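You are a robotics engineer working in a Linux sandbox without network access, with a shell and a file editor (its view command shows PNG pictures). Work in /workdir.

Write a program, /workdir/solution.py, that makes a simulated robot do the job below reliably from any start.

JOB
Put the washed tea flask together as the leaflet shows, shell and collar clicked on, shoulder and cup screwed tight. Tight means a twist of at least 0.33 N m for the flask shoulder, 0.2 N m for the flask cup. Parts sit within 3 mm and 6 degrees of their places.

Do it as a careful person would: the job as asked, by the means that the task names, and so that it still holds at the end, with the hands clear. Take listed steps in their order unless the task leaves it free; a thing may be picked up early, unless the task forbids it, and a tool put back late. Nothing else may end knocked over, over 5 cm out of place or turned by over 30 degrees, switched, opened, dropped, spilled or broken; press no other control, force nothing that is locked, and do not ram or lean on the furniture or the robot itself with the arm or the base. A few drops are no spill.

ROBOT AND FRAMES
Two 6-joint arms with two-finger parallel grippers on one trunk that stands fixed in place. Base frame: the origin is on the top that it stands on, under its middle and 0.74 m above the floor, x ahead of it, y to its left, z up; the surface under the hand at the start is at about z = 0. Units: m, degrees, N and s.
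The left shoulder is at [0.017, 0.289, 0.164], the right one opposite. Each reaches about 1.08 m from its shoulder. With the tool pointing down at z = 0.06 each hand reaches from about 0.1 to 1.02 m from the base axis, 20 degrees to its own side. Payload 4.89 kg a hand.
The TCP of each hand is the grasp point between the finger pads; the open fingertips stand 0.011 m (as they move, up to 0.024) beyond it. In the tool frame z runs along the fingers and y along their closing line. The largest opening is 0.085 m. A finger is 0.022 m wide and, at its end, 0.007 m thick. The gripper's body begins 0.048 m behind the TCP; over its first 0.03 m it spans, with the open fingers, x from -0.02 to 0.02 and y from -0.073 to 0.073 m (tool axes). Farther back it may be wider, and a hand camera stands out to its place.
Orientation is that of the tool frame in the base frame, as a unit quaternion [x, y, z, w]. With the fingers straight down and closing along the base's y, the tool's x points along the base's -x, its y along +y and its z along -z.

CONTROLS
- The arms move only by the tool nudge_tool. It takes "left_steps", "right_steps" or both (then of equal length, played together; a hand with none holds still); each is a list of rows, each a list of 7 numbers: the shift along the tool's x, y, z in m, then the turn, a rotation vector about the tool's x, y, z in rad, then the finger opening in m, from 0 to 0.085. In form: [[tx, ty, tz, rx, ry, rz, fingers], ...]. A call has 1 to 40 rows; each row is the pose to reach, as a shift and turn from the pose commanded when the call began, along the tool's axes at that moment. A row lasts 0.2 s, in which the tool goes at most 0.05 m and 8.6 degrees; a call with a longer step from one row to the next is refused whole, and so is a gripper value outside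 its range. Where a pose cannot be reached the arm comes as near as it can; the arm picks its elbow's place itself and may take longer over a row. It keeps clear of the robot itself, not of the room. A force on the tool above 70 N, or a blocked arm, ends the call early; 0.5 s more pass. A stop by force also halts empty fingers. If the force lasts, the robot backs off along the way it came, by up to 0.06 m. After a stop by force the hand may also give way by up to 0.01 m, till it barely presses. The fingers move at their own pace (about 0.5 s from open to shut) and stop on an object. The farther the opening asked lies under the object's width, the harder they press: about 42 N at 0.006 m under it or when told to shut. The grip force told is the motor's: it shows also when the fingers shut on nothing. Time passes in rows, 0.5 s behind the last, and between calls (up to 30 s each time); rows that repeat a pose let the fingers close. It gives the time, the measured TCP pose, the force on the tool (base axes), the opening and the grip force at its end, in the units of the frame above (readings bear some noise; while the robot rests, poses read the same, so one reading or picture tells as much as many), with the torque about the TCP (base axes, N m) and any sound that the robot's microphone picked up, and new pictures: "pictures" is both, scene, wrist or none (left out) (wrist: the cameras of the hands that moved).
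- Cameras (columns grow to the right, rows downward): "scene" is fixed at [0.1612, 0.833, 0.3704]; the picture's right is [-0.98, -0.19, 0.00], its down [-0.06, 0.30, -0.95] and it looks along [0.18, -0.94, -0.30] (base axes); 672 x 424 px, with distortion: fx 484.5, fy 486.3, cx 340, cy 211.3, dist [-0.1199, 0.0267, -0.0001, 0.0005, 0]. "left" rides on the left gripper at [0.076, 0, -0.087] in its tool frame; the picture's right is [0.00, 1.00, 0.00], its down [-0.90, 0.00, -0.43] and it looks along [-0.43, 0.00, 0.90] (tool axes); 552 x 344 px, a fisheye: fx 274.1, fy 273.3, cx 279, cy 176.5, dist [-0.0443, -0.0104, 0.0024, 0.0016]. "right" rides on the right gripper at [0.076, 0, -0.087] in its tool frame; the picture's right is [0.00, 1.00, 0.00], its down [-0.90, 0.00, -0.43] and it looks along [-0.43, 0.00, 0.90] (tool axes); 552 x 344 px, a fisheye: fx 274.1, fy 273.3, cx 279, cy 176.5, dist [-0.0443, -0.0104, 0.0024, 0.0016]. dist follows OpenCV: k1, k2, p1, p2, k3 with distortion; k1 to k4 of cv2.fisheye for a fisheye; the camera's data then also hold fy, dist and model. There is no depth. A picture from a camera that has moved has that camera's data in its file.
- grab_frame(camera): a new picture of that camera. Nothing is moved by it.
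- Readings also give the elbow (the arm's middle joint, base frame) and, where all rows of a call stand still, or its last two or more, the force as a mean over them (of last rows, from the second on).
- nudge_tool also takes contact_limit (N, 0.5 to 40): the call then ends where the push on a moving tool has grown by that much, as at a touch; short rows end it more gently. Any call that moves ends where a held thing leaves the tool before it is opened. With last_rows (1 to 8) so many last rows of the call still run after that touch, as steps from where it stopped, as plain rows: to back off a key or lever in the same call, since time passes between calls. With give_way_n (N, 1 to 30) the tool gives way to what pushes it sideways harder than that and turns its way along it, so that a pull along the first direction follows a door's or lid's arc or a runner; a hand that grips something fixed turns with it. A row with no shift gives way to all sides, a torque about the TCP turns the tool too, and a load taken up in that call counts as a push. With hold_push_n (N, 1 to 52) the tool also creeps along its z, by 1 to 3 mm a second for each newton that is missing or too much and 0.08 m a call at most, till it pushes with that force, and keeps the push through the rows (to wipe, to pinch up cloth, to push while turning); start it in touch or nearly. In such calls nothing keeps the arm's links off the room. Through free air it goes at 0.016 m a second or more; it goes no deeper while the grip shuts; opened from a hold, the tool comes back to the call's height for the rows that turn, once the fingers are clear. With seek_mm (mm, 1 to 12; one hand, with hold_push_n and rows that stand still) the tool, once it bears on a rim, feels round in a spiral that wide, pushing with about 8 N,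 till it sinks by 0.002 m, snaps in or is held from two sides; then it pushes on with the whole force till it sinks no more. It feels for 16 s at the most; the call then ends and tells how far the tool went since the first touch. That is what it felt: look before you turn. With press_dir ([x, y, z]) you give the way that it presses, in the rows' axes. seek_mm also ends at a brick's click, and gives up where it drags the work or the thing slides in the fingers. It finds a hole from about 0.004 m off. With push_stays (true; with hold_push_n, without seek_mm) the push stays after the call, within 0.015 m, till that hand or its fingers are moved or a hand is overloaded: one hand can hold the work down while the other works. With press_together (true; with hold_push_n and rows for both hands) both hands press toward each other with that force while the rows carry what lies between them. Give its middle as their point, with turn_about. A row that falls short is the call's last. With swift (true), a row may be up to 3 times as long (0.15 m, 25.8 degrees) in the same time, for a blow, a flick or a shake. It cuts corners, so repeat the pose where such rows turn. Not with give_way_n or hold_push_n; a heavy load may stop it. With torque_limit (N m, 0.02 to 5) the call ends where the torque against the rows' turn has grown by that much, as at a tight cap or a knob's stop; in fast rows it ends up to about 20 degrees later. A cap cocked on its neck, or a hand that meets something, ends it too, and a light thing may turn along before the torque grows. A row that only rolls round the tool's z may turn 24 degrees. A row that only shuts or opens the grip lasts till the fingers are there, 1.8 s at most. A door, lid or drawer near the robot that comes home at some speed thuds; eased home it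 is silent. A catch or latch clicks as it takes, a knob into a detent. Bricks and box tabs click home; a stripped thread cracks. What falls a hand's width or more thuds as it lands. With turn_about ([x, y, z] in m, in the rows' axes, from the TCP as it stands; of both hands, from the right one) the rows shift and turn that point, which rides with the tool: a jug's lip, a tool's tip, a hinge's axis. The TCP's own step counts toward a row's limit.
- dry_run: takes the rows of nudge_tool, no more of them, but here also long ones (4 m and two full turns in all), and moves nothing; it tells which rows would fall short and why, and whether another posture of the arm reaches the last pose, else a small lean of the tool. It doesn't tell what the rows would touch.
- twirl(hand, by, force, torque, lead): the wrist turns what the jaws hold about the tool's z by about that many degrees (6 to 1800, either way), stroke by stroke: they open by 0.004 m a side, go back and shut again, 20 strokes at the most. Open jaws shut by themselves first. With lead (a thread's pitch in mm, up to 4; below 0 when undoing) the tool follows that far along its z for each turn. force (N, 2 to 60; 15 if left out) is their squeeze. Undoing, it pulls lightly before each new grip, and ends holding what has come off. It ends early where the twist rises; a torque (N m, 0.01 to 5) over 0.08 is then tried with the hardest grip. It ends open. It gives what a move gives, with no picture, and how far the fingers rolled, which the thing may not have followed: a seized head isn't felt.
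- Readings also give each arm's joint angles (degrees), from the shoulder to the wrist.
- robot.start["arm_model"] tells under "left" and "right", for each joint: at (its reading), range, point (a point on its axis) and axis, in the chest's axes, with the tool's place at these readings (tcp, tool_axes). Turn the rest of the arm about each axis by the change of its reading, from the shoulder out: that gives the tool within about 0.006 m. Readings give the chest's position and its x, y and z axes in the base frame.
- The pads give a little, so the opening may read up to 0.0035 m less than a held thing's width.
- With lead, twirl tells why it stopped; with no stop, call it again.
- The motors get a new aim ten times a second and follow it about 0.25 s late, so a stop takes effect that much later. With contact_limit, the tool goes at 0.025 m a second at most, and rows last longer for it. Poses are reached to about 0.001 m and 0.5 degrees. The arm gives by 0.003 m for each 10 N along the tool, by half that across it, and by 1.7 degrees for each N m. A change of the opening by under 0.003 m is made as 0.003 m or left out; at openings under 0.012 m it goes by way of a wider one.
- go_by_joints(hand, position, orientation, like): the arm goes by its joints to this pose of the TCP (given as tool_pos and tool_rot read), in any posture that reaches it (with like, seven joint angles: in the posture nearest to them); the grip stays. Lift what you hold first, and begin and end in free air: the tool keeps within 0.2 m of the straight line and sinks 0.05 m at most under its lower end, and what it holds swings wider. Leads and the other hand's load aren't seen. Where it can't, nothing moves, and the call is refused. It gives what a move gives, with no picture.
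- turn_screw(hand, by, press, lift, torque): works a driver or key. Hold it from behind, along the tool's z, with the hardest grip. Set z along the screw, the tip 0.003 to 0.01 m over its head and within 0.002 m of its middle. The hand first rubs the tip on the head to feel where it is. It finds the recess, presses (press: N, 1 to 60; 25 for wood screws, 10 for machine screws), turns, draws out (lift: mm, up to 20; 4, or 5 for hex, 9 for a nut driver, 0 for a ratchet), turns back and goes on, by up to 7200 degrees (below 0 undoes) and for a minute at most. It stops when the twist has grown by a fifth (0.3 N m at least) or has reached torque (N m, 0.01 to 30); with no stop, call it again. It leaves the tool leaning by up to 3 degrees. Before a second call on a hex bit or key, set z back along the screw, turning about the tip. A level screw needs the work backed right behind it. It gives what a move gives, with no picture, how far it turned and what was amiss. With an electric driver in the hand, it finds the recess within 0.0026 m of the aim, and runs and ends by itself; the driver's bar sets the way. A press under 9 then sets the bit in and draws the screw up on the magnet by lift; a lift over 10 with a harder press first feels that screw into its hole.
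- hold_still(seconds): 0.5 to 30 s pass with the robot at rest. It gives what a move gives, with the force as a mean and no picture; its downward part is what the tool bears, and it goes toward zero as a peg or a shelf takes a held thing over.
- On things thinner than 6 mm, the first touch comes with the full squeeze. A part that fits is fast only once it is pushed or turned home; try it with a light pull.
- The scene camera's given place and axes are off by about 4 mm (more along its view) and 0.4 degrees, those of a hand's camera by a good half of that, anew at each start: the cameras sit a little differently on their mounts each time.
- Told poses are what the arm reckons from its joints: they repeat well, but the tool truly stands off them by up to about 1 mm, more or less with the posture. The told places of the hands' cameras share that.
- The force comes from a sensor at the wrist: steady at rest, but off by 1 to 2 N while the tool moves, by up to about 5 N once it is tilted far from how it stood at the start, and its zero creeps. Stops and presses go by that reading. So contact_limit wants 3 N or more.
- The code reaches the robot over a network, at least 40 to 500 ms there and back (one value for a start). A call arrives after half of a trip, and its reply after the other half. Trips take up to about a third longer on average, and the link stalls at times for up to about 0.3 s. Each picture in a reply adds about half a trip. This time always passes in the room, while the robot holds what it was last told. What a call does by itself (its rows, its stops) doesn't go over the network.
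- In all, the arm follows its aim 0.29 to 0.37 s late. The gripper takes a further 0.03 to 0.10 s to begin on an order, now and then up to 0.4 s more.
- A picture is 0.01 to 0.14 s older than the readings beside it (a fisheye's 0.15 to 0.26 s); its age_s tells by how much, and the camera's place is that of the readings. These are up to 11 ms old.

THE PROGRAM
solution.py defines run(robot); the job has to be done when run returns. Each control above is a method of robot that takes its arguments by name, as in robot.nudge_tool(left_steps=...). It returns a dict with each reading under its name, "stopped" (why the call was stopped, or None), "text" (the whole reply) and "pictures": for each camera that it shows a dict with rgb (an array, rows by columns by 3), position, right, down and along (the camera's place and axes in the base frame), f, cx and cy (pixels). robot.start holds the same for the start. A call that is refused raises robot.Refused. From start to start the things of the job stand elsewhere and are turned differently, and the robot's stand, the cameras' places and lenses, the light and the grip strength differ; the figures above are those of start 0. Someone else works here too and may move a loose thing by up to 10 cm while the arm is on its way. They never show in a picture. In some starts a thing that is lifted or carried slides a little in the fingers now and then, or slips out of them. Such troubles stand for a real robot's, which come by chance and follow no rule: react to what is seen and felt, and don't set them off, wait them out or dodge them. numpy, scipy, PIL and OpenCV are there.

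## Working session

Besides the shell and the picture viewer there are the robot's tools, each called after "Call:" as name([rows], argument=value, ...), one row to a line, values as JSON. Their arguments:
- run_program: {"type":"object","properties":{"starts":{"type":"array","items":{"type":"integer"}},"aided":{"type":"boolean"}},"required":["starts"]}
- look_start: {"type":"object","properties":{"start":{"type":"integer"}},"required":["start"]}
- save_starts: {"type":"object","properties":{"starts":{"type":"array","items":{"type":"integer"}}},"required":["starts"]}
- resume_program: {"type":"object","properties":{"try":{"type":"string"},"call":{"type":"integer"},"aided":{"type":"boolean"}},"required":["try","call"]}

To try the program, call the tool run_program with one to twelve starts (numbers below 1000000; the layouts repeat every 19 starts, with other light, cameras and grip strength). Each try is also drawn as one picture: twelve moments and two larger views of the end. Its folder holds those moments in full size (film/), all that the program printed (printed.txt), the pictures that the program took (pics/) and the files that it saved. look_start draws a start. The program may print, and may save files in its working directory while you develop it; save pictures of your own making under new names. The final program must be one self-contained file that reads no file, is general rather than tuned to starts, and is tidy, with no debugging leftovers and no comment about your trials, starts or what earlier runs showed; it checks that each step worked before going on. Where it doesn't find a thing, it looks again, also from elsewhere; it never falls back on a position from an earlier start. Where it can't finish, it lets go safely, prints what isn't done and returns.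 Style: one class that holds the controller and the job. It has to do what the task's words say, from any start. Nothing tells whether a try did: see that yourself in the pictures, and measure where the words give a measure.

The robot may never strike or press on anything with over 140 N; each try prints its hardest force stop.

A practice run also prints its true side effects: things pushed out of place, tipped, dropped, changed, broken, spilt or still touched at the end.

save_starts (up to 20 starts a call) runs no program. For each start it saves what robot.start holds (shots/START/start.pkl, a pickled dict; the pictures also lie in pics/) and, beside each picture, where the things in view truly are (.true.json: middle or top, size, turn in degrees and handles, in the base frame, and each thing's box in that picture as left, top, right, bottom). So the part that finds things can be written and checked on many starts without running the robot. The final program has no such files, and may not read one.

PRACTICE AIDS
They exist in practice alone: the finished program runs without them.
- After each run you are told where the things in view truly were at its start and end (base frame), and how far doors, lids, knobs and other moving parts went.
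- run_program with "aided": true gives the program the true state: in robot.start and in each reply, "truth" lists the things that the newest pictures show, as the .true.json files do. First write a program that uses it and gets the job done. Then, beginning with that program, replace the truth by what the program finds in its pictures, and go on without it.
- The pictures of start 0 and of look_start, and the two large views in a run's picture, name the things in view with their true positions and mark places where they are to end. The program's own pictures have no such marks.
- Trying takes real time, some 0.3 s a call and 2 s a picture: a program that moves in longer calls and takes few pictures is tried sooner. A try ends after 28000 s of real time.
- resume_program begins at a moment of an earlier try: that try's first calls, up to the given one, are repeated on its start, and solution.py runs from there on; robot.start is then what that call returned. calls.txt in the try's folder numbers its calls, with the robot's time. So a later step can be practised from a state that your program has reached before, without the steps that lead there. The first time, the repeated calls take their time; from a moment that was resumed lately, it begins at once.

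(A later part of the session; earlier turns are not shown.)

Call:
run_program(starts=[136,126,128,131,132,133,134,135,137,138], aided=true)

```text
start 136: the program ran to its end; ended at 1139 s after 681 calls; force stops 0; side effects: none; picture: runs/046_start136/film.png
truly, at the start (base frame, m): flask foot middle [0.251, -0.074, 0.01], turned -86.0 degrees; liner pad middle [0.192, 0.072, 0.014], turned 10.0 degrees; flask liner middle [0.315, 0.13, 0.097], turned 48.0 degrees; neck seal middle [0.19, 0.288, 0.01], turned 132.0 degrees; tea strainer middle [0.264, 0.29, 0.035], turned 53.0 degrees; flask cork middle [0.191, 0.216, 0.02], turned -164.0 degrees; flask shell middle [0.394, -0.225, 0.072], turned -158.0 degrees; flask shoulder middle [0.215, -0.24, 0.039], turned -90.0 degrees; pouring collar middle [0.2, -0.355, 0.012], turned -90.0 degrees; flask cup middle [0.324, -0.431, 0.039], turned 175.0 degrees; tea flask leaflet middle [0.594, -0.058, 0.133], turned -91.0 degrees; grey draining tray middle [0.3, -0.325, 0.006], turned -90.0 degrees; grey draining tray middle [0.3, 0.165, 0.007], turned -90.0 degrees
truly, at the end (base frame, m): flask foot middle [0.251, -0.074, 0.01], turned -88.0 degrees; tea strainer middle [0.25, -0.074, 0.193], turned 55.0 degrees; flask cork middle [0.249, -0.074, 0.223], turned -166.0 degrees; flask shell middle [0.23, -0.074, 0.078], turned 179.0 degrees; flask shoulder middle [0.251, -0.074, 0.17], turned -91.0 degrees; pouring collar middle [0.251, -0.074, 0.202], turned -143.0 degrees; flask cup middle [0.251, -0.074, 0.213], turned 2.0 degrees; grey draining tray middle [0.3, -0.325, 0.006], turned -90.0 degrees; grey draining tray middle [0.3, 0.165, 0.007], turned -90.0 degrees; purple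 towel middle [0.245, 0.588, 0.015], its own corners [[0.296, 0.549, 0.001], [0.268, 0.641, 0.001], [0.164, 0.679, 0.002], [0.206, 0.432, 0.012]], 44% lying open
[286.4] TROUBLE the liner slipped out of the fingers
[287.4] TRUTH liner [0.312, 0.133, 0.097] tilt 0
[502.1] MOVED seal [0.192, 0.287, 0.013] -> [0.279, 0.196, 0.01] tilt 0 (locate_seal)
[957.1] SLID cork 2.7
The flask is put together.

start 126: the program ran to its end; ended at 1124 s after 647 calls; force stops 0; side effects: none; picture: runs/046_start126/film.png
truly, at the start (base frame, m): flask foot middle [0.36, -0.072, 0.01], turned -95.0 degrees; liner pad middle [0.289, 0.057, 0.014], turned -135.0 degrees; flask liner middle [0.504, -0.072, 0.093], turned -170.0 degrees; neck seal middle [0.342, 0.15, 0.01], turned -90.0 degrees; tea strainer middle [0.357, 0.24, 0.035], turned 35.0 degrees; flask cork middle [0.288, 0.24, 0.02], turned 149.0 degrees; flask shell middle [0.424, -0.287, 0.072], turned -98.0 degrees; flask shoulder middle [0.295, -0.238, 0.039], turned -98.0 degrees; pouring collar middle [0.264, -0.351, 0.012], turned -98.0 degrees; flask cup middle [0.38, -0.45, 0.039], turned 63.0 degrees; tea flask leaflet middle [0.685, -0.08, 0.133], turned -90.0 degrees; grey draining tray middle [0.4, 0.165, 0.007], turned -90.0 degrees; grey draining tray middle [0.368, -0.334, 0.006], turned -98.0 degrees
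truly, at the end (base frame, m): flask foot middle [0.361, -0.073, 0.01], turned -98.0 degrees; flask liner middle [0.361, -0.073, 0.112], turned -167.0 degrees; tea strainer middle [0.361, -0.073, 0.193], turned 35.0 degrees; flask cork middle [0.361, -0.073, 0.223], turned 141.0 degrees; flask shell middle [0.34, -0.073, 0.078], turned 180.0 degrees; flask shoulder middle [0.361, -0.073, 0.17], turned -88.0 degrees; pouring collar middle [0.361, -0.073, 0.201], turned -112.0 degrees; flask cup middle [0.361, -0.073, 0.213], turned -106.0 degrees; grey draining tray middle [0.368, -0.334, 0.006], turned -98.0 degrees; grey draining tray middle [0.4, 0.165, 0.007], turned -90.0 degrees; purple towel middle [0.345, 0.588, 0.015], its own corners [[0.396, 0.549, 0.001], [0.367, 0.641, 0.001], [0.263, 0.679, 0.002], [0.306, 0.433, 0.012]], 44% lying open
[203.4] MOVED shell [0.424, -0.287, 0.072] -> [0.456, -0.354, 0.072] tilt 0 (pick_shell)
[203.4] TROUBLE the shell is no longer where it was
[204.7] TRUTH shell [0.456, -0.354, 0.072] tilt 0
The flask is put together.

start 128: the program ran to its end; ended at 1023 s after 570 calls; force stops 0; side effects: none; picture: runs/046_start128/film.png
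truly, at the start (base frame, m): flask foot middle [0.345, 0.063, 0.01], turned -64.0 degrees; liner pad middle [0.296, 0.223, 0.014], turned 47.0 degrees; flask liner middle [0.481, 0.196, 0.097], turned 163.0 degrees; neck seal middle [0.386, 0.331, 0.01], turned 66.0 degrees; tea strainer middle [0.439, 0.416, 0.035], turned -172.0 degrees; flask cork middle [0.302, 0.453, 0.02], turned -85.0 degrees; flask shell middle [0.406, -0.138, 0.072], turned 110.0 degrees; flask shoulder middle [0.27, -0.115, 0.039], turned -95.0 degrees; pouring collar middle [0.246, -0.228, 0.012], turned -95.0 degrees; flask cup middle [0.436, -0.293, 0.039], turned -95.0 degrees; tea flask leaflet middle [0.684, 0.068, 0.133], turned -91.0 degrees; grey draining tray middle [0.4, 0.315, 0.007], turned -90.0 degrees; grey draining tray middle [0.348, -0.207, 0.006], turned -95.0 degrees
truly, at the end (base frame, m): flask foot middle [0.347, 0.063, 0.01], turned -66.0 degrees; flask liner middle [0.347, 0.064, 0.112], turned 159.0 degrees; tea strainer middle [0.347, 0.064, 0.193], turned -173.0 degrees; flask cork middle [0.347, 0.065, 0.223], turned -79.0 degrees; flask shell middle [0.326, 0.065, 0.078], turned 176.0 degrees; flask shoulder middle [0.347, 0.063, 0.17], turned -87.0 degrees; pouring collar middle [0.347, 0.063, 0.201], turned -97.0 degrees; flask cup middle [0.347, 0.063, 0.213], turned 90.0 degrees; grey draining tray middle [0.4, 0.315, 0.007], turned -90.0 degrees; grey draining tray middle [0.348, -0.207, 0.006], turned -95.0 degrees
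The flask is put together.

start 131: the program ran to its end; ended at 1004 s after 569 calls; force stops 0; side effects: none; picture: runs/046_start131/film.png
truly, at the start (base frame, m): flask foot middle [0.389, -0.094, 0.01], turned -93.0 degrees; liner pad middle [0.343, 0.072, 0.014], turned 89.0 degrees; flask liner middle [0.505, 0.044, 0.097], turned -58.0 degrees; neck seal middle [0.375, 0.296, 0.01], turned 174.0 degrees; tea strainer middle [0.44, 0.261, 0.035], turned -111.0 degrees; flask cork middle [0.489, 0.173, 0.02], turned 178.0 degrees; flask shell middle [0.458, -0.257, 0.072], turned -136.0 degrees; flask shoulder middle [0.298, -0.246, 0.039], turned -92.0 degrees; pouring collar middle [0.278, -0.36, 0.012], turned -92.0 degrees; flask cup middle [0.425, -0.416, 0.039], turned 44.0 degrees; grey draining tray middle [0.4, 0.165, 0.007], turned -90.0 degrees; grey draining tray middle [0.38, -0.334, 0.006], turned -92.0 degrees; tea flask leaflet middle [0.685, -0.139, 0.133], turned -90.0 degrees
truly, at the end (base frame, m): flask foot middle [0.391, -0.092, 0.01], turned -121.0 degrees; flask liner middle [0.391, -0.092, 0.112], turned -95.0 degrees; tea strainer middle [0.391, -0.092, 0.193], turned -147.0 degrees; flask cork middle [0.392, -0.092, 0.223], turned 148.0 degrees; flask shell middle [0.372, -0.083, 0.078], turned 153.0 degrees; flask shoulder middle [0.391, -0.092, 0.17], turned -132.0 degrees; pouring collar middle [0.391, -0.092, 0.202], turned -136.0 degrees; flask cup middle [0.391, -0.092, 0.213], turned -154.0 degrees; grey draining tray middle [0.38, -0.334, 0.006], turned -92.0 degrees; grey draining tray middle [0.4, 0.165, 0.007], turned -90.0 degrees; purple towel middle [0.345, 0.588, 0.015],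 its own corners [[0.396, 0.549, 0.001], [0.367, 0.641, 0.001], [0.263, 0.679, 0.002], [0.306, 0.433, 0.012]], 44% lying open
The flask is put together.

start 132: the program ran to its end; ended at 997 s after 569 calls; force stops 0; side effects: none; picture: runs/046_start132/film.png
truly, at the start (base frame, m): flask foot middle [0.344, -0.079, 0.01], turned -84.0 degrees; liner pad middle [0.309, 0.064, 0.014], turned -86.0 degrees; flask liner middle [0.484, -0.081, 0.093], turned 29.0 degrees; neck seal middle [0.289, 0.285, 0.01], turned -88.0 degrees; tea strainer middle [0.435, 0.316, 0.035], turned -141.0 degrees; flask cork middle [0.346, 0.223, 0.02], turned 155.0 degrees; flask shell middle [0.424, -0.272, 0.072], turned 84.0 degrees; flask shoulder middle [0.261, -0.279, 0.039], turned -82.0 degrees; pouring collar middle [0.261, -0.395, 0.012], turned -82.0 degrees; flask cup middle [0.378, -0.452, 0.039], turned -42.0 degrees; grey draining tray middle [0.356, -0.352, 0.006], turned -82.0 degrees; grey draining tray middle [0.393, 0.17, 0.007], turned -86.0 degrees; tea flask leaflet middle [0.691, -0.087, 0.133], turned -92.0 degrees
truly, at the end (base frame, m): flask foot middle [0.345, -0.079, 0.01], turned -84.0 degrees; flask liner middle [0.345, -0.078, 0.112], turned 34.0 degrees; tea strainer middle [0.345, -0.078, 0.193], turned -140.0 degrees; flask cork middle [0.345, -0.078, 0.223], turned 159.0 degrees; flask shell middle [0.324, -0.079, 0.078], turned 180.0 degrees; flask shoulder middle [0.345, -0.079, 0.17], turned -79.0 degrees; pouring collar middle [0.345, -0.079, 0.202], turned -89.0 degrees; flask cup middle [0.345, -0.079, 0.213], turned 156.0 degrees; grey draining tray middle [0.356, -0.352, 0.006], turned -82.0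 degrees; grey draining tray middle [0.393, 0.17, 0.007], turned -86.0 degrees; purple towel middle [0.345, 0.588, 0.015], its own corners [[0.396, 0.549, 0.001], [0.367, 0.641, 0.001], [0.263, 0.679, 0.002], [0.306, 0.433, 0.012]], 44% lying open
The flask is put together.

start 133: the program ran to its end; ended at 1186 s after 576 calls; force stops 0; side effects: none; picture: runs/046_start133/film.png
truly, at the start (base frame, m): flask foot middle [0.287, -0.057, 0.01], turned -96.0 degrees; liner pad middle [0.26, 0.115, 0.014], turned -90.0 degrees; flask liner middle [0.457, -0.023, 0.093], turned 5.0 degrees; neck seal middle [0.341, 0.32, 0.01], turned 156.0 degrees; tea strainer middle [0.337, 0.239, 0.035], turned -88.0 degrees; flask cork middle [0.387, 0.253, 0.02], turned -75.0 degrees; flask shell middle [0.397, -0.238, 0.072], turned -81.0 degrees; flask shoulder middle [0.209, -0.228, 0.039], turned -87.0 degrees; pouring collar middle [0.201, -0.344, 0.012], turned -87.0 degrees; flask cup middle [0.329, -0.405, 0.039], turned -13.0 degrees; tea flask leaflet middle [0.64, -0.016, 0.133], turned -92.0 degrees; grey draining tray middle [0.35, 0.215, 0.007], turned -90.0 degrees; grey draining tray middle [0.299, -0.308, 0.006], turned -87.0 degrees
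truly, at the end (base frame, m): flask foot middle [0.289, -0.058, 0.01], turned -98.0 degrees; flask liner middle [0.289, -0.058, 0.112], turned 6.0 degrees; tea strainer middle [0.289, -0.058, 0.193], turned -88.0 degrees; flask cork middle [0.289, -0.059, 0.223], turned -77.0 degrees; flask shell middle [0.267, -0.057, 0.078], turned 178.0 degrees; flask shoulder middle [0.289, -0.058, 0.17], turned -88.0 degrees; pouring collar middle [0.289, -0.058, 0.202], turned -100.0 degrees; flask cup middle [0.289, -0.058, 0.213], turned 173.0 degrees; grey draining tray middle [0.299, -0.308, 0.006], turned -87.0 degrees; grey draining tray middle [0.35, 0.215, 0.007], turned -90.0 degrees
The flask is put together.

start 134: the program ran to its end; ended at 1031 s after 598 calls; force stops 0; side effects: none; picture: runs/046_start134/film.png
truly, at the start (base frame, m): flask foot middle [0.288, -0.08, 0.01], turned 175.0 degrees; liner pad middle [0.25, 0.067, 0.014], turned -88.0 degrees; flask liner middle [0.365, 0.051, 0.097], turned 125.0 degrees; neck seal middle [0.418, 0.287, 0.01], turned 88.0 degrees; tea strainer middle [0.311, 0.169, 0.035], turned 60.0 degrees; flask cork middle [0.311, 0.23, 0.02], turned 79.0 degrees; flask shell middle [0.398, -0.286, 0.072], turned -33.0 degrees; flask shoulder middle [0.236, -0.264, 0.039], turned -87.0 degrees; pouring collar middle [0.227, -0.38, 0.012], turned -87.0 degrees; flask cup middle [0.334, -0.434, 0.039], turned -67.0 degrees; tea flask leaflet middle [0.63, -0.151, 0.133], turned -90.0 degrees; grey draining tray middle [0.337, 0.17, 0.007], turned -88.0 degrees; grey draining tray middle [0.325, -0.345, 0.006], turned -87.0 degrees
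truly, at the end (base frame, m): flask foot middle [0.291, -0.08, 0.01], turned 169.0 degrees; flask liner middle [0.291, -0.079, 0.112], turned 126.0 degrees; tea strainer middle [0.291, -0.079, 0.193], turned 58.0 degrees; flask cork middle [0.29, -0.079, 0.223], turned 85.0 degrees; flask shell middle [0.269, -0.079, 0.078], turned 179.0 degrees; flask shoulder middle [0.29, -0.08, 0.17], turned -74.0 degrees; pouring collar middle [0.29, -0.08, 0.201], turned -97.0 degrees; flask cup middle [0.29, -0.08, 0.213], turned 127.0 degrees; grey draining tray middle [0.325, -0.345, 0.006], turned -87.0 degrees; grey draining tray middle [0.337, 0.17, 0.007], turned -88.0 degrees; tea flask leaflet middle [0.63, -0.151, 0.133], turned -90.0 degrees; purple towel middle [0.295, 0.588, 0.015], its own corners [[0.346, 0.549, 0.001], [0.318, 0.641, 0.001], [0.214, 0.679, 0.002], [0.256, 0.432, 0.012]], 44% lying open
The flask is put together.

start 135: the program ran to its end; ended at 1087 s after 631 calls; force stops 0; side effects: none; picture: runs/046_start135/film.png
truly, at the start (base frame, m): flask foot middle [0.35, 0.068, 0.01], turned -95.0 degrees; liner pad middle [0.371, 0.197, 0.014], turned 92.0 degrees; flask liner middle [0.495, 0.21, 0.097], turned 96.0 degrees; neck seal middle [0.489, 0.326, 0.01], turned 78.0 degrees; tea strainer middle [0.301, 0.421, 0.035], turned -77.0 degrees; flask cork middle [0.378, 0.372, 0.02], turned 7.0 degrees; flask shell middle [0.43, -0.122, 0.072], turned -1.0 degrees; flask shoulder middle [0.293, -0.09, 0.039], turned -91.0 degrees; pouring collar middle [0.277, -0.205, 0.012], turned -91.0 degrees; flask cup middle [0.424, -0.304, 0.039], turned -169.0 degrees; grey draining tray middle [0.377, -0.176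, 0.006], turned -91.0 degrees; tea flask leaflet middle [0.691, 0.063, 0.133], turned -88.0 degrees; grey draining tray middle [0.4, 0.315, 0.007], turned -90.0 degrees
truly, at the end (base frame, m): flask foot middle [0.351, 0.067, 0.01], turned -93.0 degrees; flask liner middle [0.352, 0.068, 0.112], turned 94.0 degrees; tea strainer middle [0.352, 0.068, 0.193], turned -78.0 degrees; flask cork middle [0.351, 0.067, 0.223], turned 5.0 degrees; flask shell middle [0.33, 0.067, 0.078], turned -178.0 degrees; flask shoulder middle [0.351, 0.067, 0.17], turned -73.0 degrees; pouring collar middle [0.351, 0.067, 0.202], turned -92.0 degrees; flask cup middle [0.351, 0.067, 0.213], turned 18.0 degrees; grey draining tray middle [0.4, 0.315, 0.007], turned -90.0 degrees; grey draining tray middle [0.377, -0.176, 0.006], turned -91.0 degrees
[778.6] MOVED cork [0.378, 0.372, 0.02] -> [0.423, 0.417, 0.02] tilt 0 (pick_cork)
[778.6] TROUBLE the cork is no longer where it was
[779.8] TRUTH cork [0.423, 0.417, 0.02] tilt 0
The flask is put together.

start 137: the program ran to its end; ended at 1020 s after 606 calls; force stops 0; side effects: none; picture: runs/046_start137/film.png
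truly, at the start (base frame, m): flask foot middle [0.355, 0.022, 0.01], turned -94.0 degrees; liner pad middle [0.31, 0.165, 0.014], turned -90.0 degrees; flask liner middle [0.517, 0.025, 0.093], turned -62.0 degrees; neck seal middle [0.504, 0.261, 0.01], turned 159.0 degrees; tea strainer middle [0.369, 0.247, 0.035], turned -14.0 degrees; flask cork middle [0.387, 0.31, 0.02], turned -115.0 degrees; flask shell middle [0.468, -0.145, 0.072], turned 173.0 degrees; flask shoulder middle [0.306, -0.145, 0.039], turned -87.0 degrees; pouring collar middle [0.297, -0.261, 0.012], turned -87.0 degrees; flask cup middle [0.371, -0.349, 0.039], turned 132.0 degrees; grey draining tray middle [0.4, 0.265, 0.007], turned -90.0 degrees; tea flask leaflet middle [0.69, -0.005, 0.133], turned -89.0 degrees; grey draining tray middle [0.395, -0.226, 0.006], turned -87.0 degrees
truly, at the end (base frame, m): flask foot middle [0.358, 0.023, 0.01], turned -95.0 degrees; flask liner middle [0.358, 0.023, 0.112], turned -67.0 degrees; tea strainer middle [0.358, 0.023, 0.193], turned -13.0 degrees; flask cork middle [0.358, 0.023, 0.223], turned -110.0 degrees; flask shell middle [0.337, 0.024, 0.078], turned 177.0 degrees; flask shoulder middle [0.358, 0.023, 0.17], turned -80.0 degrees; pouring collar middle [0.358, 0.023, 0.202], turned -73.0 degrees; flask cup middle [0.358, 0.023, 0.213], turned -35.0 degrees; grey draining tray middle [0.4, 0.265, 0.007], turned -90.0 degrees; grey draining tray middle [0.395, -0.226, 0.006], turned -87.0 degrees
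[223.1] SLID shell 10.4
The flask is put together.

start 138: the program ran to its end; ended at 974 s after 568 calls; force stops 0; side effects: none; picture: runs/046_start138/film.png
truly, at the start (base frame, m): flask foot middle [0.371, 0.005, 0.01], turned -110.0 degrees; liner pad middle [0.344, 0.129, 0.014], turned -19.0 degrees; flask liner middle [0.514, 0.124, 0.097], turned -58.0 degrees; neck seal middle [0.365, 0.263, 0.01], turned 24.0 degrees; tea strainer middle [0.479, 0.278, 0.035], turned -45.0 degrees; flask cork middle [0.417, 0.379, 0.02], turned 39.0 degrees; flask shell middle [0.442, -0.2, 0.072], turned -56.0 degrees; flask shoulder middle [0.277, -0.159, 0.039], turned -92.0 degrees; pouring collar middle [0.257, -0.273, 0.012], turned -92.0 degrees; flask cup middle [0.384, -0.353, 0.039], turned 104.0 degrees; grey draining tray middle [0.359, -0.248, 0.006], turned -92.0 degrees; tea flask leaflet middle [0.68, -0.008, 0.133], turned -89.0 degrees; grey draining tray middle [0.392, 0.254, 0.007], turned -90.0 degrees
truly, at the end (base frame, m): flask foot middle [0.373, 0.003, 0.01], turned -109.0 degrees; tea strainer middle [0.372, 0.003, 0.193], turned -42.0 degrees; flask cork middle [0.372, 0.003, 0.223], turned 44.0 degrees; flask shell middle [0.351, 0.002, 0.078], turned -177.0 degrees; flask shoulder middle [0.373, 0.003, 0.17], turned -89.0 degrees; pouring collar middle [0.373, 0.003, 0.202], turned -101.0 degrees; flask cup middle [0.373, 0.003, 0.213], turned -66.0 degrees; grey draining tray middle [0.392, 0.254, 0.007], turned -90.0 degrees; grey draining tray middle [0.359, -0.248, 0.006], turned -92.0 degrees
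[139.9] SLID pad 2.0
[217.0] SLID shell 7.6
The flask is put together.
```

```bash
cd /workdir; ls; ls runs | tail -15; cat dev/sum.sh; wc -l src/*.py
```

```text
__pycache__
dev
mk.sh
pics
runs
shots
solution.py
src
start0
view
041_start129
042_start129
043_start129
044_start129
045_start129
046_start126
046_start128
046_start131
046_start132
046_start133
046_start134
046_start135
046_start136
046_start137
046_start138
#!/bin/sh
# one line per part and run
for d in "$@"; do echo "== $d"; awk '
/=====/ {if (l) print l; l=$1" "$3"("$5"):"; next}
/ stops /{l=l" "$4; next}
/ pressed with/{l=l" | press "$5"N "$7"mm "$NF; next}
/ ran: /{l=l" ran"$5"@"$7; next}
/ twist /{l=l" "$4; next}
/TROUBLE|SLID|MOVED|blocked|thud|crack|70 N/{s=$0; l=l" !!"substr(s,1,90)}
END{print l}' $d/log.txt | cut -c1-260; done
    93 src/aid.py
    84 src/aid1.py
   984 src/main.py
   814 src/main_v1.py
   957 src/main_v2.py
   984 src/main_v3.py
   489 src/mech1.py
   205 src/vis1.py
  4610 total
```

```bash
cd /workdir; sed -n 1,330p src/main.py
```

```text
import cv2
import numpy as np
from scipy.spatial.transform import Rotation

MM = 0.001
UP = np.array([0.0, 0.0, 1.0])
ARM_AXES = {"left": np.array([0.06, 0.42]), "right": np.array([0.06, -0.42])}
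PARKING = {"left": np.array([0.40, 0.36, 0.36]), "right": np.array([0.40, -0.36, 0.36])}
FINGERS_DOWN = Rotation.from_euler("y", 180, degrees=True)
CAMERA = np.array([0.076, 0.0, -0.087])
MOUNT_DOUBT = np.diag([0.0025, 0.0025, 0.003, 0.005, 0.005, 0.005]) ** 2
MAX_SWING = 145.0
STIFFNESS = 2300.0
TRAY = 0.004
LOST = "left the tool"
LEVEL = (0.004, 0.004, 0.0)

PARTS = {
    "foot": dict(radius=54, height=19, seat=0),
    "pad": dict(radius=28, height=20, seat=10, entry=20, rest=16,
                wall=24.4, width=6.5, depth=7, press=(46, 4)),
    "shell": dict(radius=46.5, height=135, seat=10, entry=20, rest=10,
                  wall=44.7, width=4, depth=22, press=(85, 30), clicks=True),
    "liner": dict(radius=37, height=185, seat=19, entry=145, rest=19,
                  width=32, depth=20, press=(22, 4)),
    "seal": dict(radius=22.5, height=12, seat=177, entry=204, rest=197,
                 wall=17.2, width=9, depth=5, press=(36, 12)),
    "shoulder": dict(radius=51, height=69, seat=135, entry=204, rest=143,
                     width=54, depth=22, press=(30, 4), twist=0.48, push=28),
    "collar": dict(radius=26, height=16, seat=193, entry=204, rest=195,
                   width=52, depth=8, press=(46, 30), clicks=True),
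    "strainer": dict(radius=16, height=62, seat=162, entry=209, rest=162,
                     width=31.5, depth=10, press=(22, 6)),
    "cork": dict(radius=16.5, height=31, seat=207, entry=224, rest=207,
                 width=32.5, depth=9, press=(16, 10)),
    "cup": dict(radius=30.5, height=69, seat=178, entry=238, rest=184,
                width=60.5, depth=47, press=(20, 4), twist=0.28, push=18),
}

LOOKS = {
    "shoulder": dict(rims=[(-16.5, 69), (51.3, 16), (20.4, 69), (26.8, 58)], face=(42, 28), warm=False),
    "pad": dict(rims=[(28, 20), (-8.5, 9), (27.7, 0)], face=(26, 20), warm=True),
    "shell": dict(rims=[(-43.9, 135), (46.7, 134), (46.5, 0)], face=(45.2, 135), warm=True),
    "seal": dict(rims=[(22.5, 12), (-16.2, 12)], face=(19.3, 12), warm=False),
    "foot": dict(rims=[(53.9, 7.7), (-40.4, 15), (53.3, 0)], face=(47, 8), warm=False),
    "cup": dict(rims=[(27.7, 66.5), (26, 69), (30.1, 0)], face=(15, 69), warm=True),
    "cork": dict(rims=[(16.4, 31)], face=(9, 31), warm=True),
    "collar": dict(rims=[(-23.5, 15.5), (26, 16), (24.8, 0), (-21.4, 1.3)], face=(24.5, 14), warm=False),
    "liner": dict(rims=[(-12.6, 185), (15.7, 185), (36.4, 135), (22, 158)], face=(29, 146), warm=False),
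    "strainer": dict(rims=[(15.8, 62), (-13.1, 62)], face=(14.5, 62), warm=False),
}

STAGES = {
    "foot": LOOKS["foot"],
    "pad": LOOKS["foot"],
    "shell": dict(rims=[(-43.9, 145), (46.7, 144)], face=(45.2, 145), warm=True),
    "liner": dict(rims=[(-12.6, 204), (15.7, 204), (36.4, 154), (22, 177)], face=(29, 165), warm=False),
    "seal": dict(rims=[(-43.9, 145), (46.7, 144)], face=(45.2, 145), warm=True),
    "shoulder": dict(rims=[(51.3, 151), (-16.3, 204), (26.8, 193)], face=(42, 163), warm=False),
    "collar": dict(rims=[(51.3, 151), (26, 209), (-16.3, 204)], face=(42, 163), warm=False),
    "strainer": dict(rims=[(51.3, 151), (26, 209), (-13.1, 224), (15.8, 224)], face=(42, 163), warm=False),
    "cork": dict(rims=[(51.3, 151), (26, 209), (16.4, 238)], face=(9, 238), warm=True),
    "cup": dict(rims=[(51.3, 151), (27.7, 244.5), (26, 247)], face=(15, 247), warm=True),
}


class FlaskJob:
    def __init__(self, robot):
        self.robot = robot
        self.state = robot.start
        self.opening = {hand: 0.085 for hand in PARKING}
        self.mounts = {hand: np.zeros(6) for hand in PARKING}
        self.doubts = {hand: MOUNT_DOUBT for hand in PARKING}
        self.places = {}
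        self.built = ["foot"]
        self.handle = 0.0
        self.held = None
        self.hand = "left"
        self.clicked = False

    # ---- arms

    @staticmethod
    def downward(yaw, lean=0.0):
        return Rotation.from_euler("ZY", [yaw, lean], degrees=True) * FINGERS_DOWN

    @staticmethod
    def fingertip(opening):
        return np.sqrt(0.0567 ** 2 - (opening / 2 - 0.0055) ** 2) - 0.032

    @staticmethod
    def wrap(angle):
        return (angle + 180.0) % 360.0 - 180.0

    @staticmethod
    def heading(hand, position):
        x, y = position[:2] - ARM_AXES[hand]
        aside = np.arcsin(min(0.133 / np.hypot(x, y), 0.9))
        return np.degrees(np.arctan2(y, x) + (aside if hand == "left" else -aside))

    def yaw(self, hand, position, rotation):
        across = rotation.apply([0, 1, 0])
        heading = self.heading(hand, position)
        return heading + self.wrap(np.degrees(np.arctan2(-across[0], across[1])) - heading)

    def pose(self, hand):
        return (np.array(self.state[hand + "_tool_pos"], float),
                Rotation.from_quat(self.state[hand + "_tool_rot"]))

    def push(self, hand):
        return self.state.get(hand + "_mean force", self.state[hand + "_ft_force"])[2]

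    def rows(self, hand, poses):
        position, rotation = self.pose(hand)
        back = rotation.inv()
        return [[*back.apply(p - position), *(back * r).as_rotvec(), self.opening[hand]]
                for p, r in poses]

    def holds(self, hand):
        return self.held is not None and self.held["hand"] == hand

    def nudge(self, hand, rows, **limits):
        """Plays rows, listens for a click and notices a lost part. Returns why it stopped early, if it did."""
        self.state = self.robot.nudge_tool(**{hand + "_steps": [list(map(float, r)) for r in rows]}, **limits)
        self.clicked |= any(line.startswith("heard") and ("snap" in line or "click" in line)
                            for line in self.state["text"].splitlines())
        stopped = self.state["stopped"] or ""
        if self.holds(hand) and (LOST in stopped or self.state[hand + "_grip_force"] < 1.0
                                 or self.state[hand + "_grip_width"] < self.held["width"] - 0.003):
            name, self.held = self.held["name"], None
            raise RuntimeError(f"the {name} slipped out of the fingers")
        return stopped

    def follow(self, hand, corners, step=0.035, **limits):
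        """Goes straight from corner to corner. Returns why it stopped early, if it did."""
        poses = []
        p0, r0 = self.pose(hand)
        for p1, r1 in corners:
            turn = (r0.inv() * r1).as_rotvec()
            count = int(np.ceil(max(np.linalg.norm(p1 - p0) / step, np.linalg.norm(turn) / 0.14)))
            poses += [(p0 + t * (p1 - p0), r0 * Rotation.from_rotvec(t * turn))
                      for t in np.linspace(0, 1, count + 1)[1:]]
            poses.append((p1, r1))
            p0, r0 = p1, r1
        for first in range(0, len(poses), 40):
            stopped = self.nudge(hand, self.rows(hand, poses[first:first + 40]), **limits)
            if stopped:
                return stopped
        return ""

    def shift(self, hand, by, **options):
        position, rotation = self.pose(hand)
        return self.follow(hand, [(position + by, rotation)], **options)

    def grip(self, hand, opening):
        self.opening[hand] = opening
        self.nudge(hand, [[0, 0, 0, 0, 0, 0, opening]] * 2)
        return self.state[hand + "_grip_width"]

    def outline(self, hand, rotation, opening=None):
        """Points on the underside of the hand and of what it holds, from the TCP in base axes."""
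        opening = self.opening[hand] if opening is None else opening
        half, tip = opening / 2, self.fingertip(opening)
        points = [[x, side * y, z] for side in (-1, 1) for x, y, z in (
            (0.011, half + 0.006, tip), (-0.011, half + 0.006, tip), (0.0, half + 0.022, -0.012),
            (0.02, 0.073, -0.04), (-0.02, 0.073, -0.04), (0.0, 0.03, -0.04), (-0.04, 0.025, -0.07),
            (0.05, 0.04, -0.065), (0.05, 0.0, -0.065), (0.1, 0.04, -0.065), (0.1, 0.0, -0.065))]
        if self.holds(hand):
            name = self.held["name"]
            rim = self.circle(np.linspace(0, 2 * np.pi, 12, endpoint=False)) * self.extent(name)
            points += [self.held["bottom"], *(self.held["bottom"] + self.held["axes"].apply(rim))]
        return rotation.apply(points)

    @staticmethod
    def circle(angles):
        return np.stack([np.cos(angles), np.sin(angles), 0 * angles], -1)

    @staticmethod
    def extent(name):
        return 0.09 if name == "shell" else PARTS[name]["radius"] * MM

    def bodies(self, skip=()):
        """Upright cylinders (x, y, radius, top) round everything that stands on the counter."""
        things = []
        for name, place in self.places.items():
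            for part in [] if name in skip else self.built if name == "foot" else [name]:
                top = PARTS[part]["height"] + (PARTS[part]["rest"] if name != part else 0)
                things.append([*place[:2], PARTS[part]["radius"] * MM, place[2] + top * MM])
        return np.array(things).reshape(-1, 4)

    def obstacles(self, skip=()):
        """The bodies and the shell's handle, which may point anywhere once the flask has been twisted."""
        things = list(self.bodies(skip))
        jug = "foot" if "shell" in self.built else "shell"
        if jug in self.places and jug not in skip:
            for angle in range(0, 360, 30) if "shoulder" in self.built else [self.handle]:
                x, y, z = self.places[jug] + 0.07 * self.circle(np.radians(angle))
                things.append([x, y, 0.025, z + 0.11])
        return np.array(things).reshape(-1, 4)

    def gaps(self, position, outline, skip=()):
        things = self.obstacles(skip)
        aside = np.linalg.norm((position + outline)[:, None, :2] - things[:, :2], axis=2) - things[:, 2]
        return aside, things[:, 3] - outline[:, 2:]

    def floor(self, hand, position, rotation, margin=0.025):
        """The lowest height of the TCP at which the hand clears everything there."""
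        outline = self.outline(hand, rotation)
        aside, heights = self.gaps(position, outline)
        return margin + heights[aside < margin].max(initial=0.015 - outline[:, 2].min())

    def route(self, hand, position, rotation):
        """Corners of the way to a pose: up, across as high as the things there ask for, down."""
        p0, r0 = self.pose(hand)
        swing = self.yaw(hand, position, rotation) - self.yaw(hand, p0, r0)
        tilt = (r0.inv() * Rotation.from_euler("z", -swing, degrees=True) * rotation).as_rotvec()
        line = [(p0 + t * (position - p0),
                 Rotation.from_euler("z", t * swing, degrees=True) * r0 * Rotation.from_rotvec(t * tilt))
                for t in np.linspace(0, 1, 25)]
        top = max(p0[2], position[2], *(self.floor(hand, p, r) for p, r in line))
        across = line[::12] if abs(swing) > 150 else line[::24]
        return [(np.array([*p[:2], top]), r) for p, r in across] + [(position, rotation)]

    def reaches(self, hand, position, rotation):
        rows = self.rows(hand, self.route(hand, position, rotation))
        return "fall short" not in self.robot.dry_run(**{hand + "_steps": rows})["text"]

    def travel(self, hand, position, rotation):
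        for _ in range(2):
            stopped = self.follow(hand, self.route(hand, position, rotation), 0.025 if self.holds(hand) else 0.04)
            if LOST not in stopped:
                break
        if stopped or np.linalg.norm(self.pose(hand)[0] - position) > 0.01:
            raise RuntimeError(f"the {hand} hand did not get where it should")

    def settle(self, hand, position, rotation):
        for _ in range(3):
            now, turned = self.pose(hand)
            if np.linalg.norm(now - position) < 0.0003 and (turned.inv() * rotation).magnitude() < 0.003:
                return
            self.follow(hand, [(position, rotation)])

    def park(self, hand):
        if np.linalg.norm(self.pose(hand)[0] - PARKING[hand]) > 0.02:
            self.travel(hand, PARKING[hand], self.downward(0))

    def feel_down(self, hand, height, slack=0.002, step=0.002):
        """Lowers the TCP to a height and returns whether it met something.

        A touch more than the slack above that height counts only if it comes twice at the same spot.
        """
        last = np.inf
        for _ in range(4):
            if not self.shift(hand, (height - self.pose(hand)[0][2]) * UP, step=step, contact_limit=4.0):
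                return False
            now = self.pose(hand)[0][2]
            if now < height + slack or now > last - 0.001:
                break
            last = now
        return True

    def reach_round(self, hand, name, height):
        """Lowers the open fingers round a part."""
        if self.feel_down(hand, height, step=0.003) and self.pose(hand)[0][2] > height + 0.002:
            raise RuntimeError(f"the fingers met something above the {name}")

    def close_on(self, hand, name):
        """Grips a part, and opens again if the width is not that of the part."""
        opening = self.opening[hand]
        width = self.grip(hand, 0.0)
        if abs(width - PARTS[name]["width"] * MM) > 0.0025:
            self.grip(hand, opening)
            raise RuntimeError(f"the fingers closed to {width:.3f} m, which is not the {name}")
        return width

    def bear_down(self, hand, force, rows=10):
        self.nudge(hand, [[0, 0, 0, 0, 0, 0, self.opening[hand]]] * rows, hold_push_n=force)

    def unload(self, hand, idle):
        for _ in range(3):
            load = self.push(hand) - idle
            if load < 2.0:
                return
            self.shift(hand, load / STIFFNESS * UP)

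    # ---- picking up and setting down

    @staticmethod
    def room_for(name):
        """The opening at which the fingers go round a part, or round its wall."""
        return 0.02 if "wall" in PARTS[name] else min(PARTS[name]["width"] * MM + 0.02, 0.085)

    def grip_pose(self, name, place, rotation, wall=0.0):
        part = PARTS[name]
        tips = place + (part["height"] - part["depth"]) * MM * UP
        return tips + rotation.apply([0, wall * MM, -self.fingertip(part["width"] * MM)])

    def choose_grip(self, hand, name):
        """The reachable grip with the most room round the hand, leaning only where it must."""
        place, wall, opening = self.places[name], PARTS[name].get("wall", 0), self.room_for(name)
        outward = np.degrees(np.arctan2(*(place[:2] - ARM_AXES[hand])[::-1]))
        for lean in (0, 10, 20, 30):
            choices = []
            for side in ((-1, 1) if wall else (0,)):
                for yaw in outward + (np.arange(-30, 31, 15) if lean else np.arange(-105, 106, 15)):
                    rotation = self.downward(yaw, lean)
                    position = self.grip_pose(name, place, rotation, side * wall)
                    aside, heights = self.gaps(position, self.outline(hand, rotation, opening), [name])
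                    room = aside[heights > position[2] - 0.015].min(initial=0.04)
                    cost = abs(yaw - (outward if lean else 0)) / 10000 - room
                    if name == "shell":
                        cost += self.handle_cost(hand, yaw)
                    choices.append((cost, side, position, rotation))
            for _, side, position, rotation in sorted(choices, key=lambda c: c[0])[:3]:
                if self.reaches(hand, position - 0.003 * UP, rotation):
                    return rotation, side * wall
        raise RuntimeError(f"the {name} is out of reach")

    def handle_cost(self, hand, yaw):
        swing = self.wrap(yaw + 180 - self.handle - self.heading(hand, self.places["foot"]))
        return max(abs(swing) - 100, 0) / 1000

    def pick(self, hand, name):
        place = self.places[name]
        rotation, wall = self.choose_grip(hand, name)
        position = self.grip_pose(name, place, rotation, wall)
        above = position + (PARTS[name]["depth"] * MM + 0.012) * UP
        self.grip(hand, self.room_for(name))
        self.travel(hand, above + 0.01 * UP, rotation)
        self.settle(hand, above, rotation)
```

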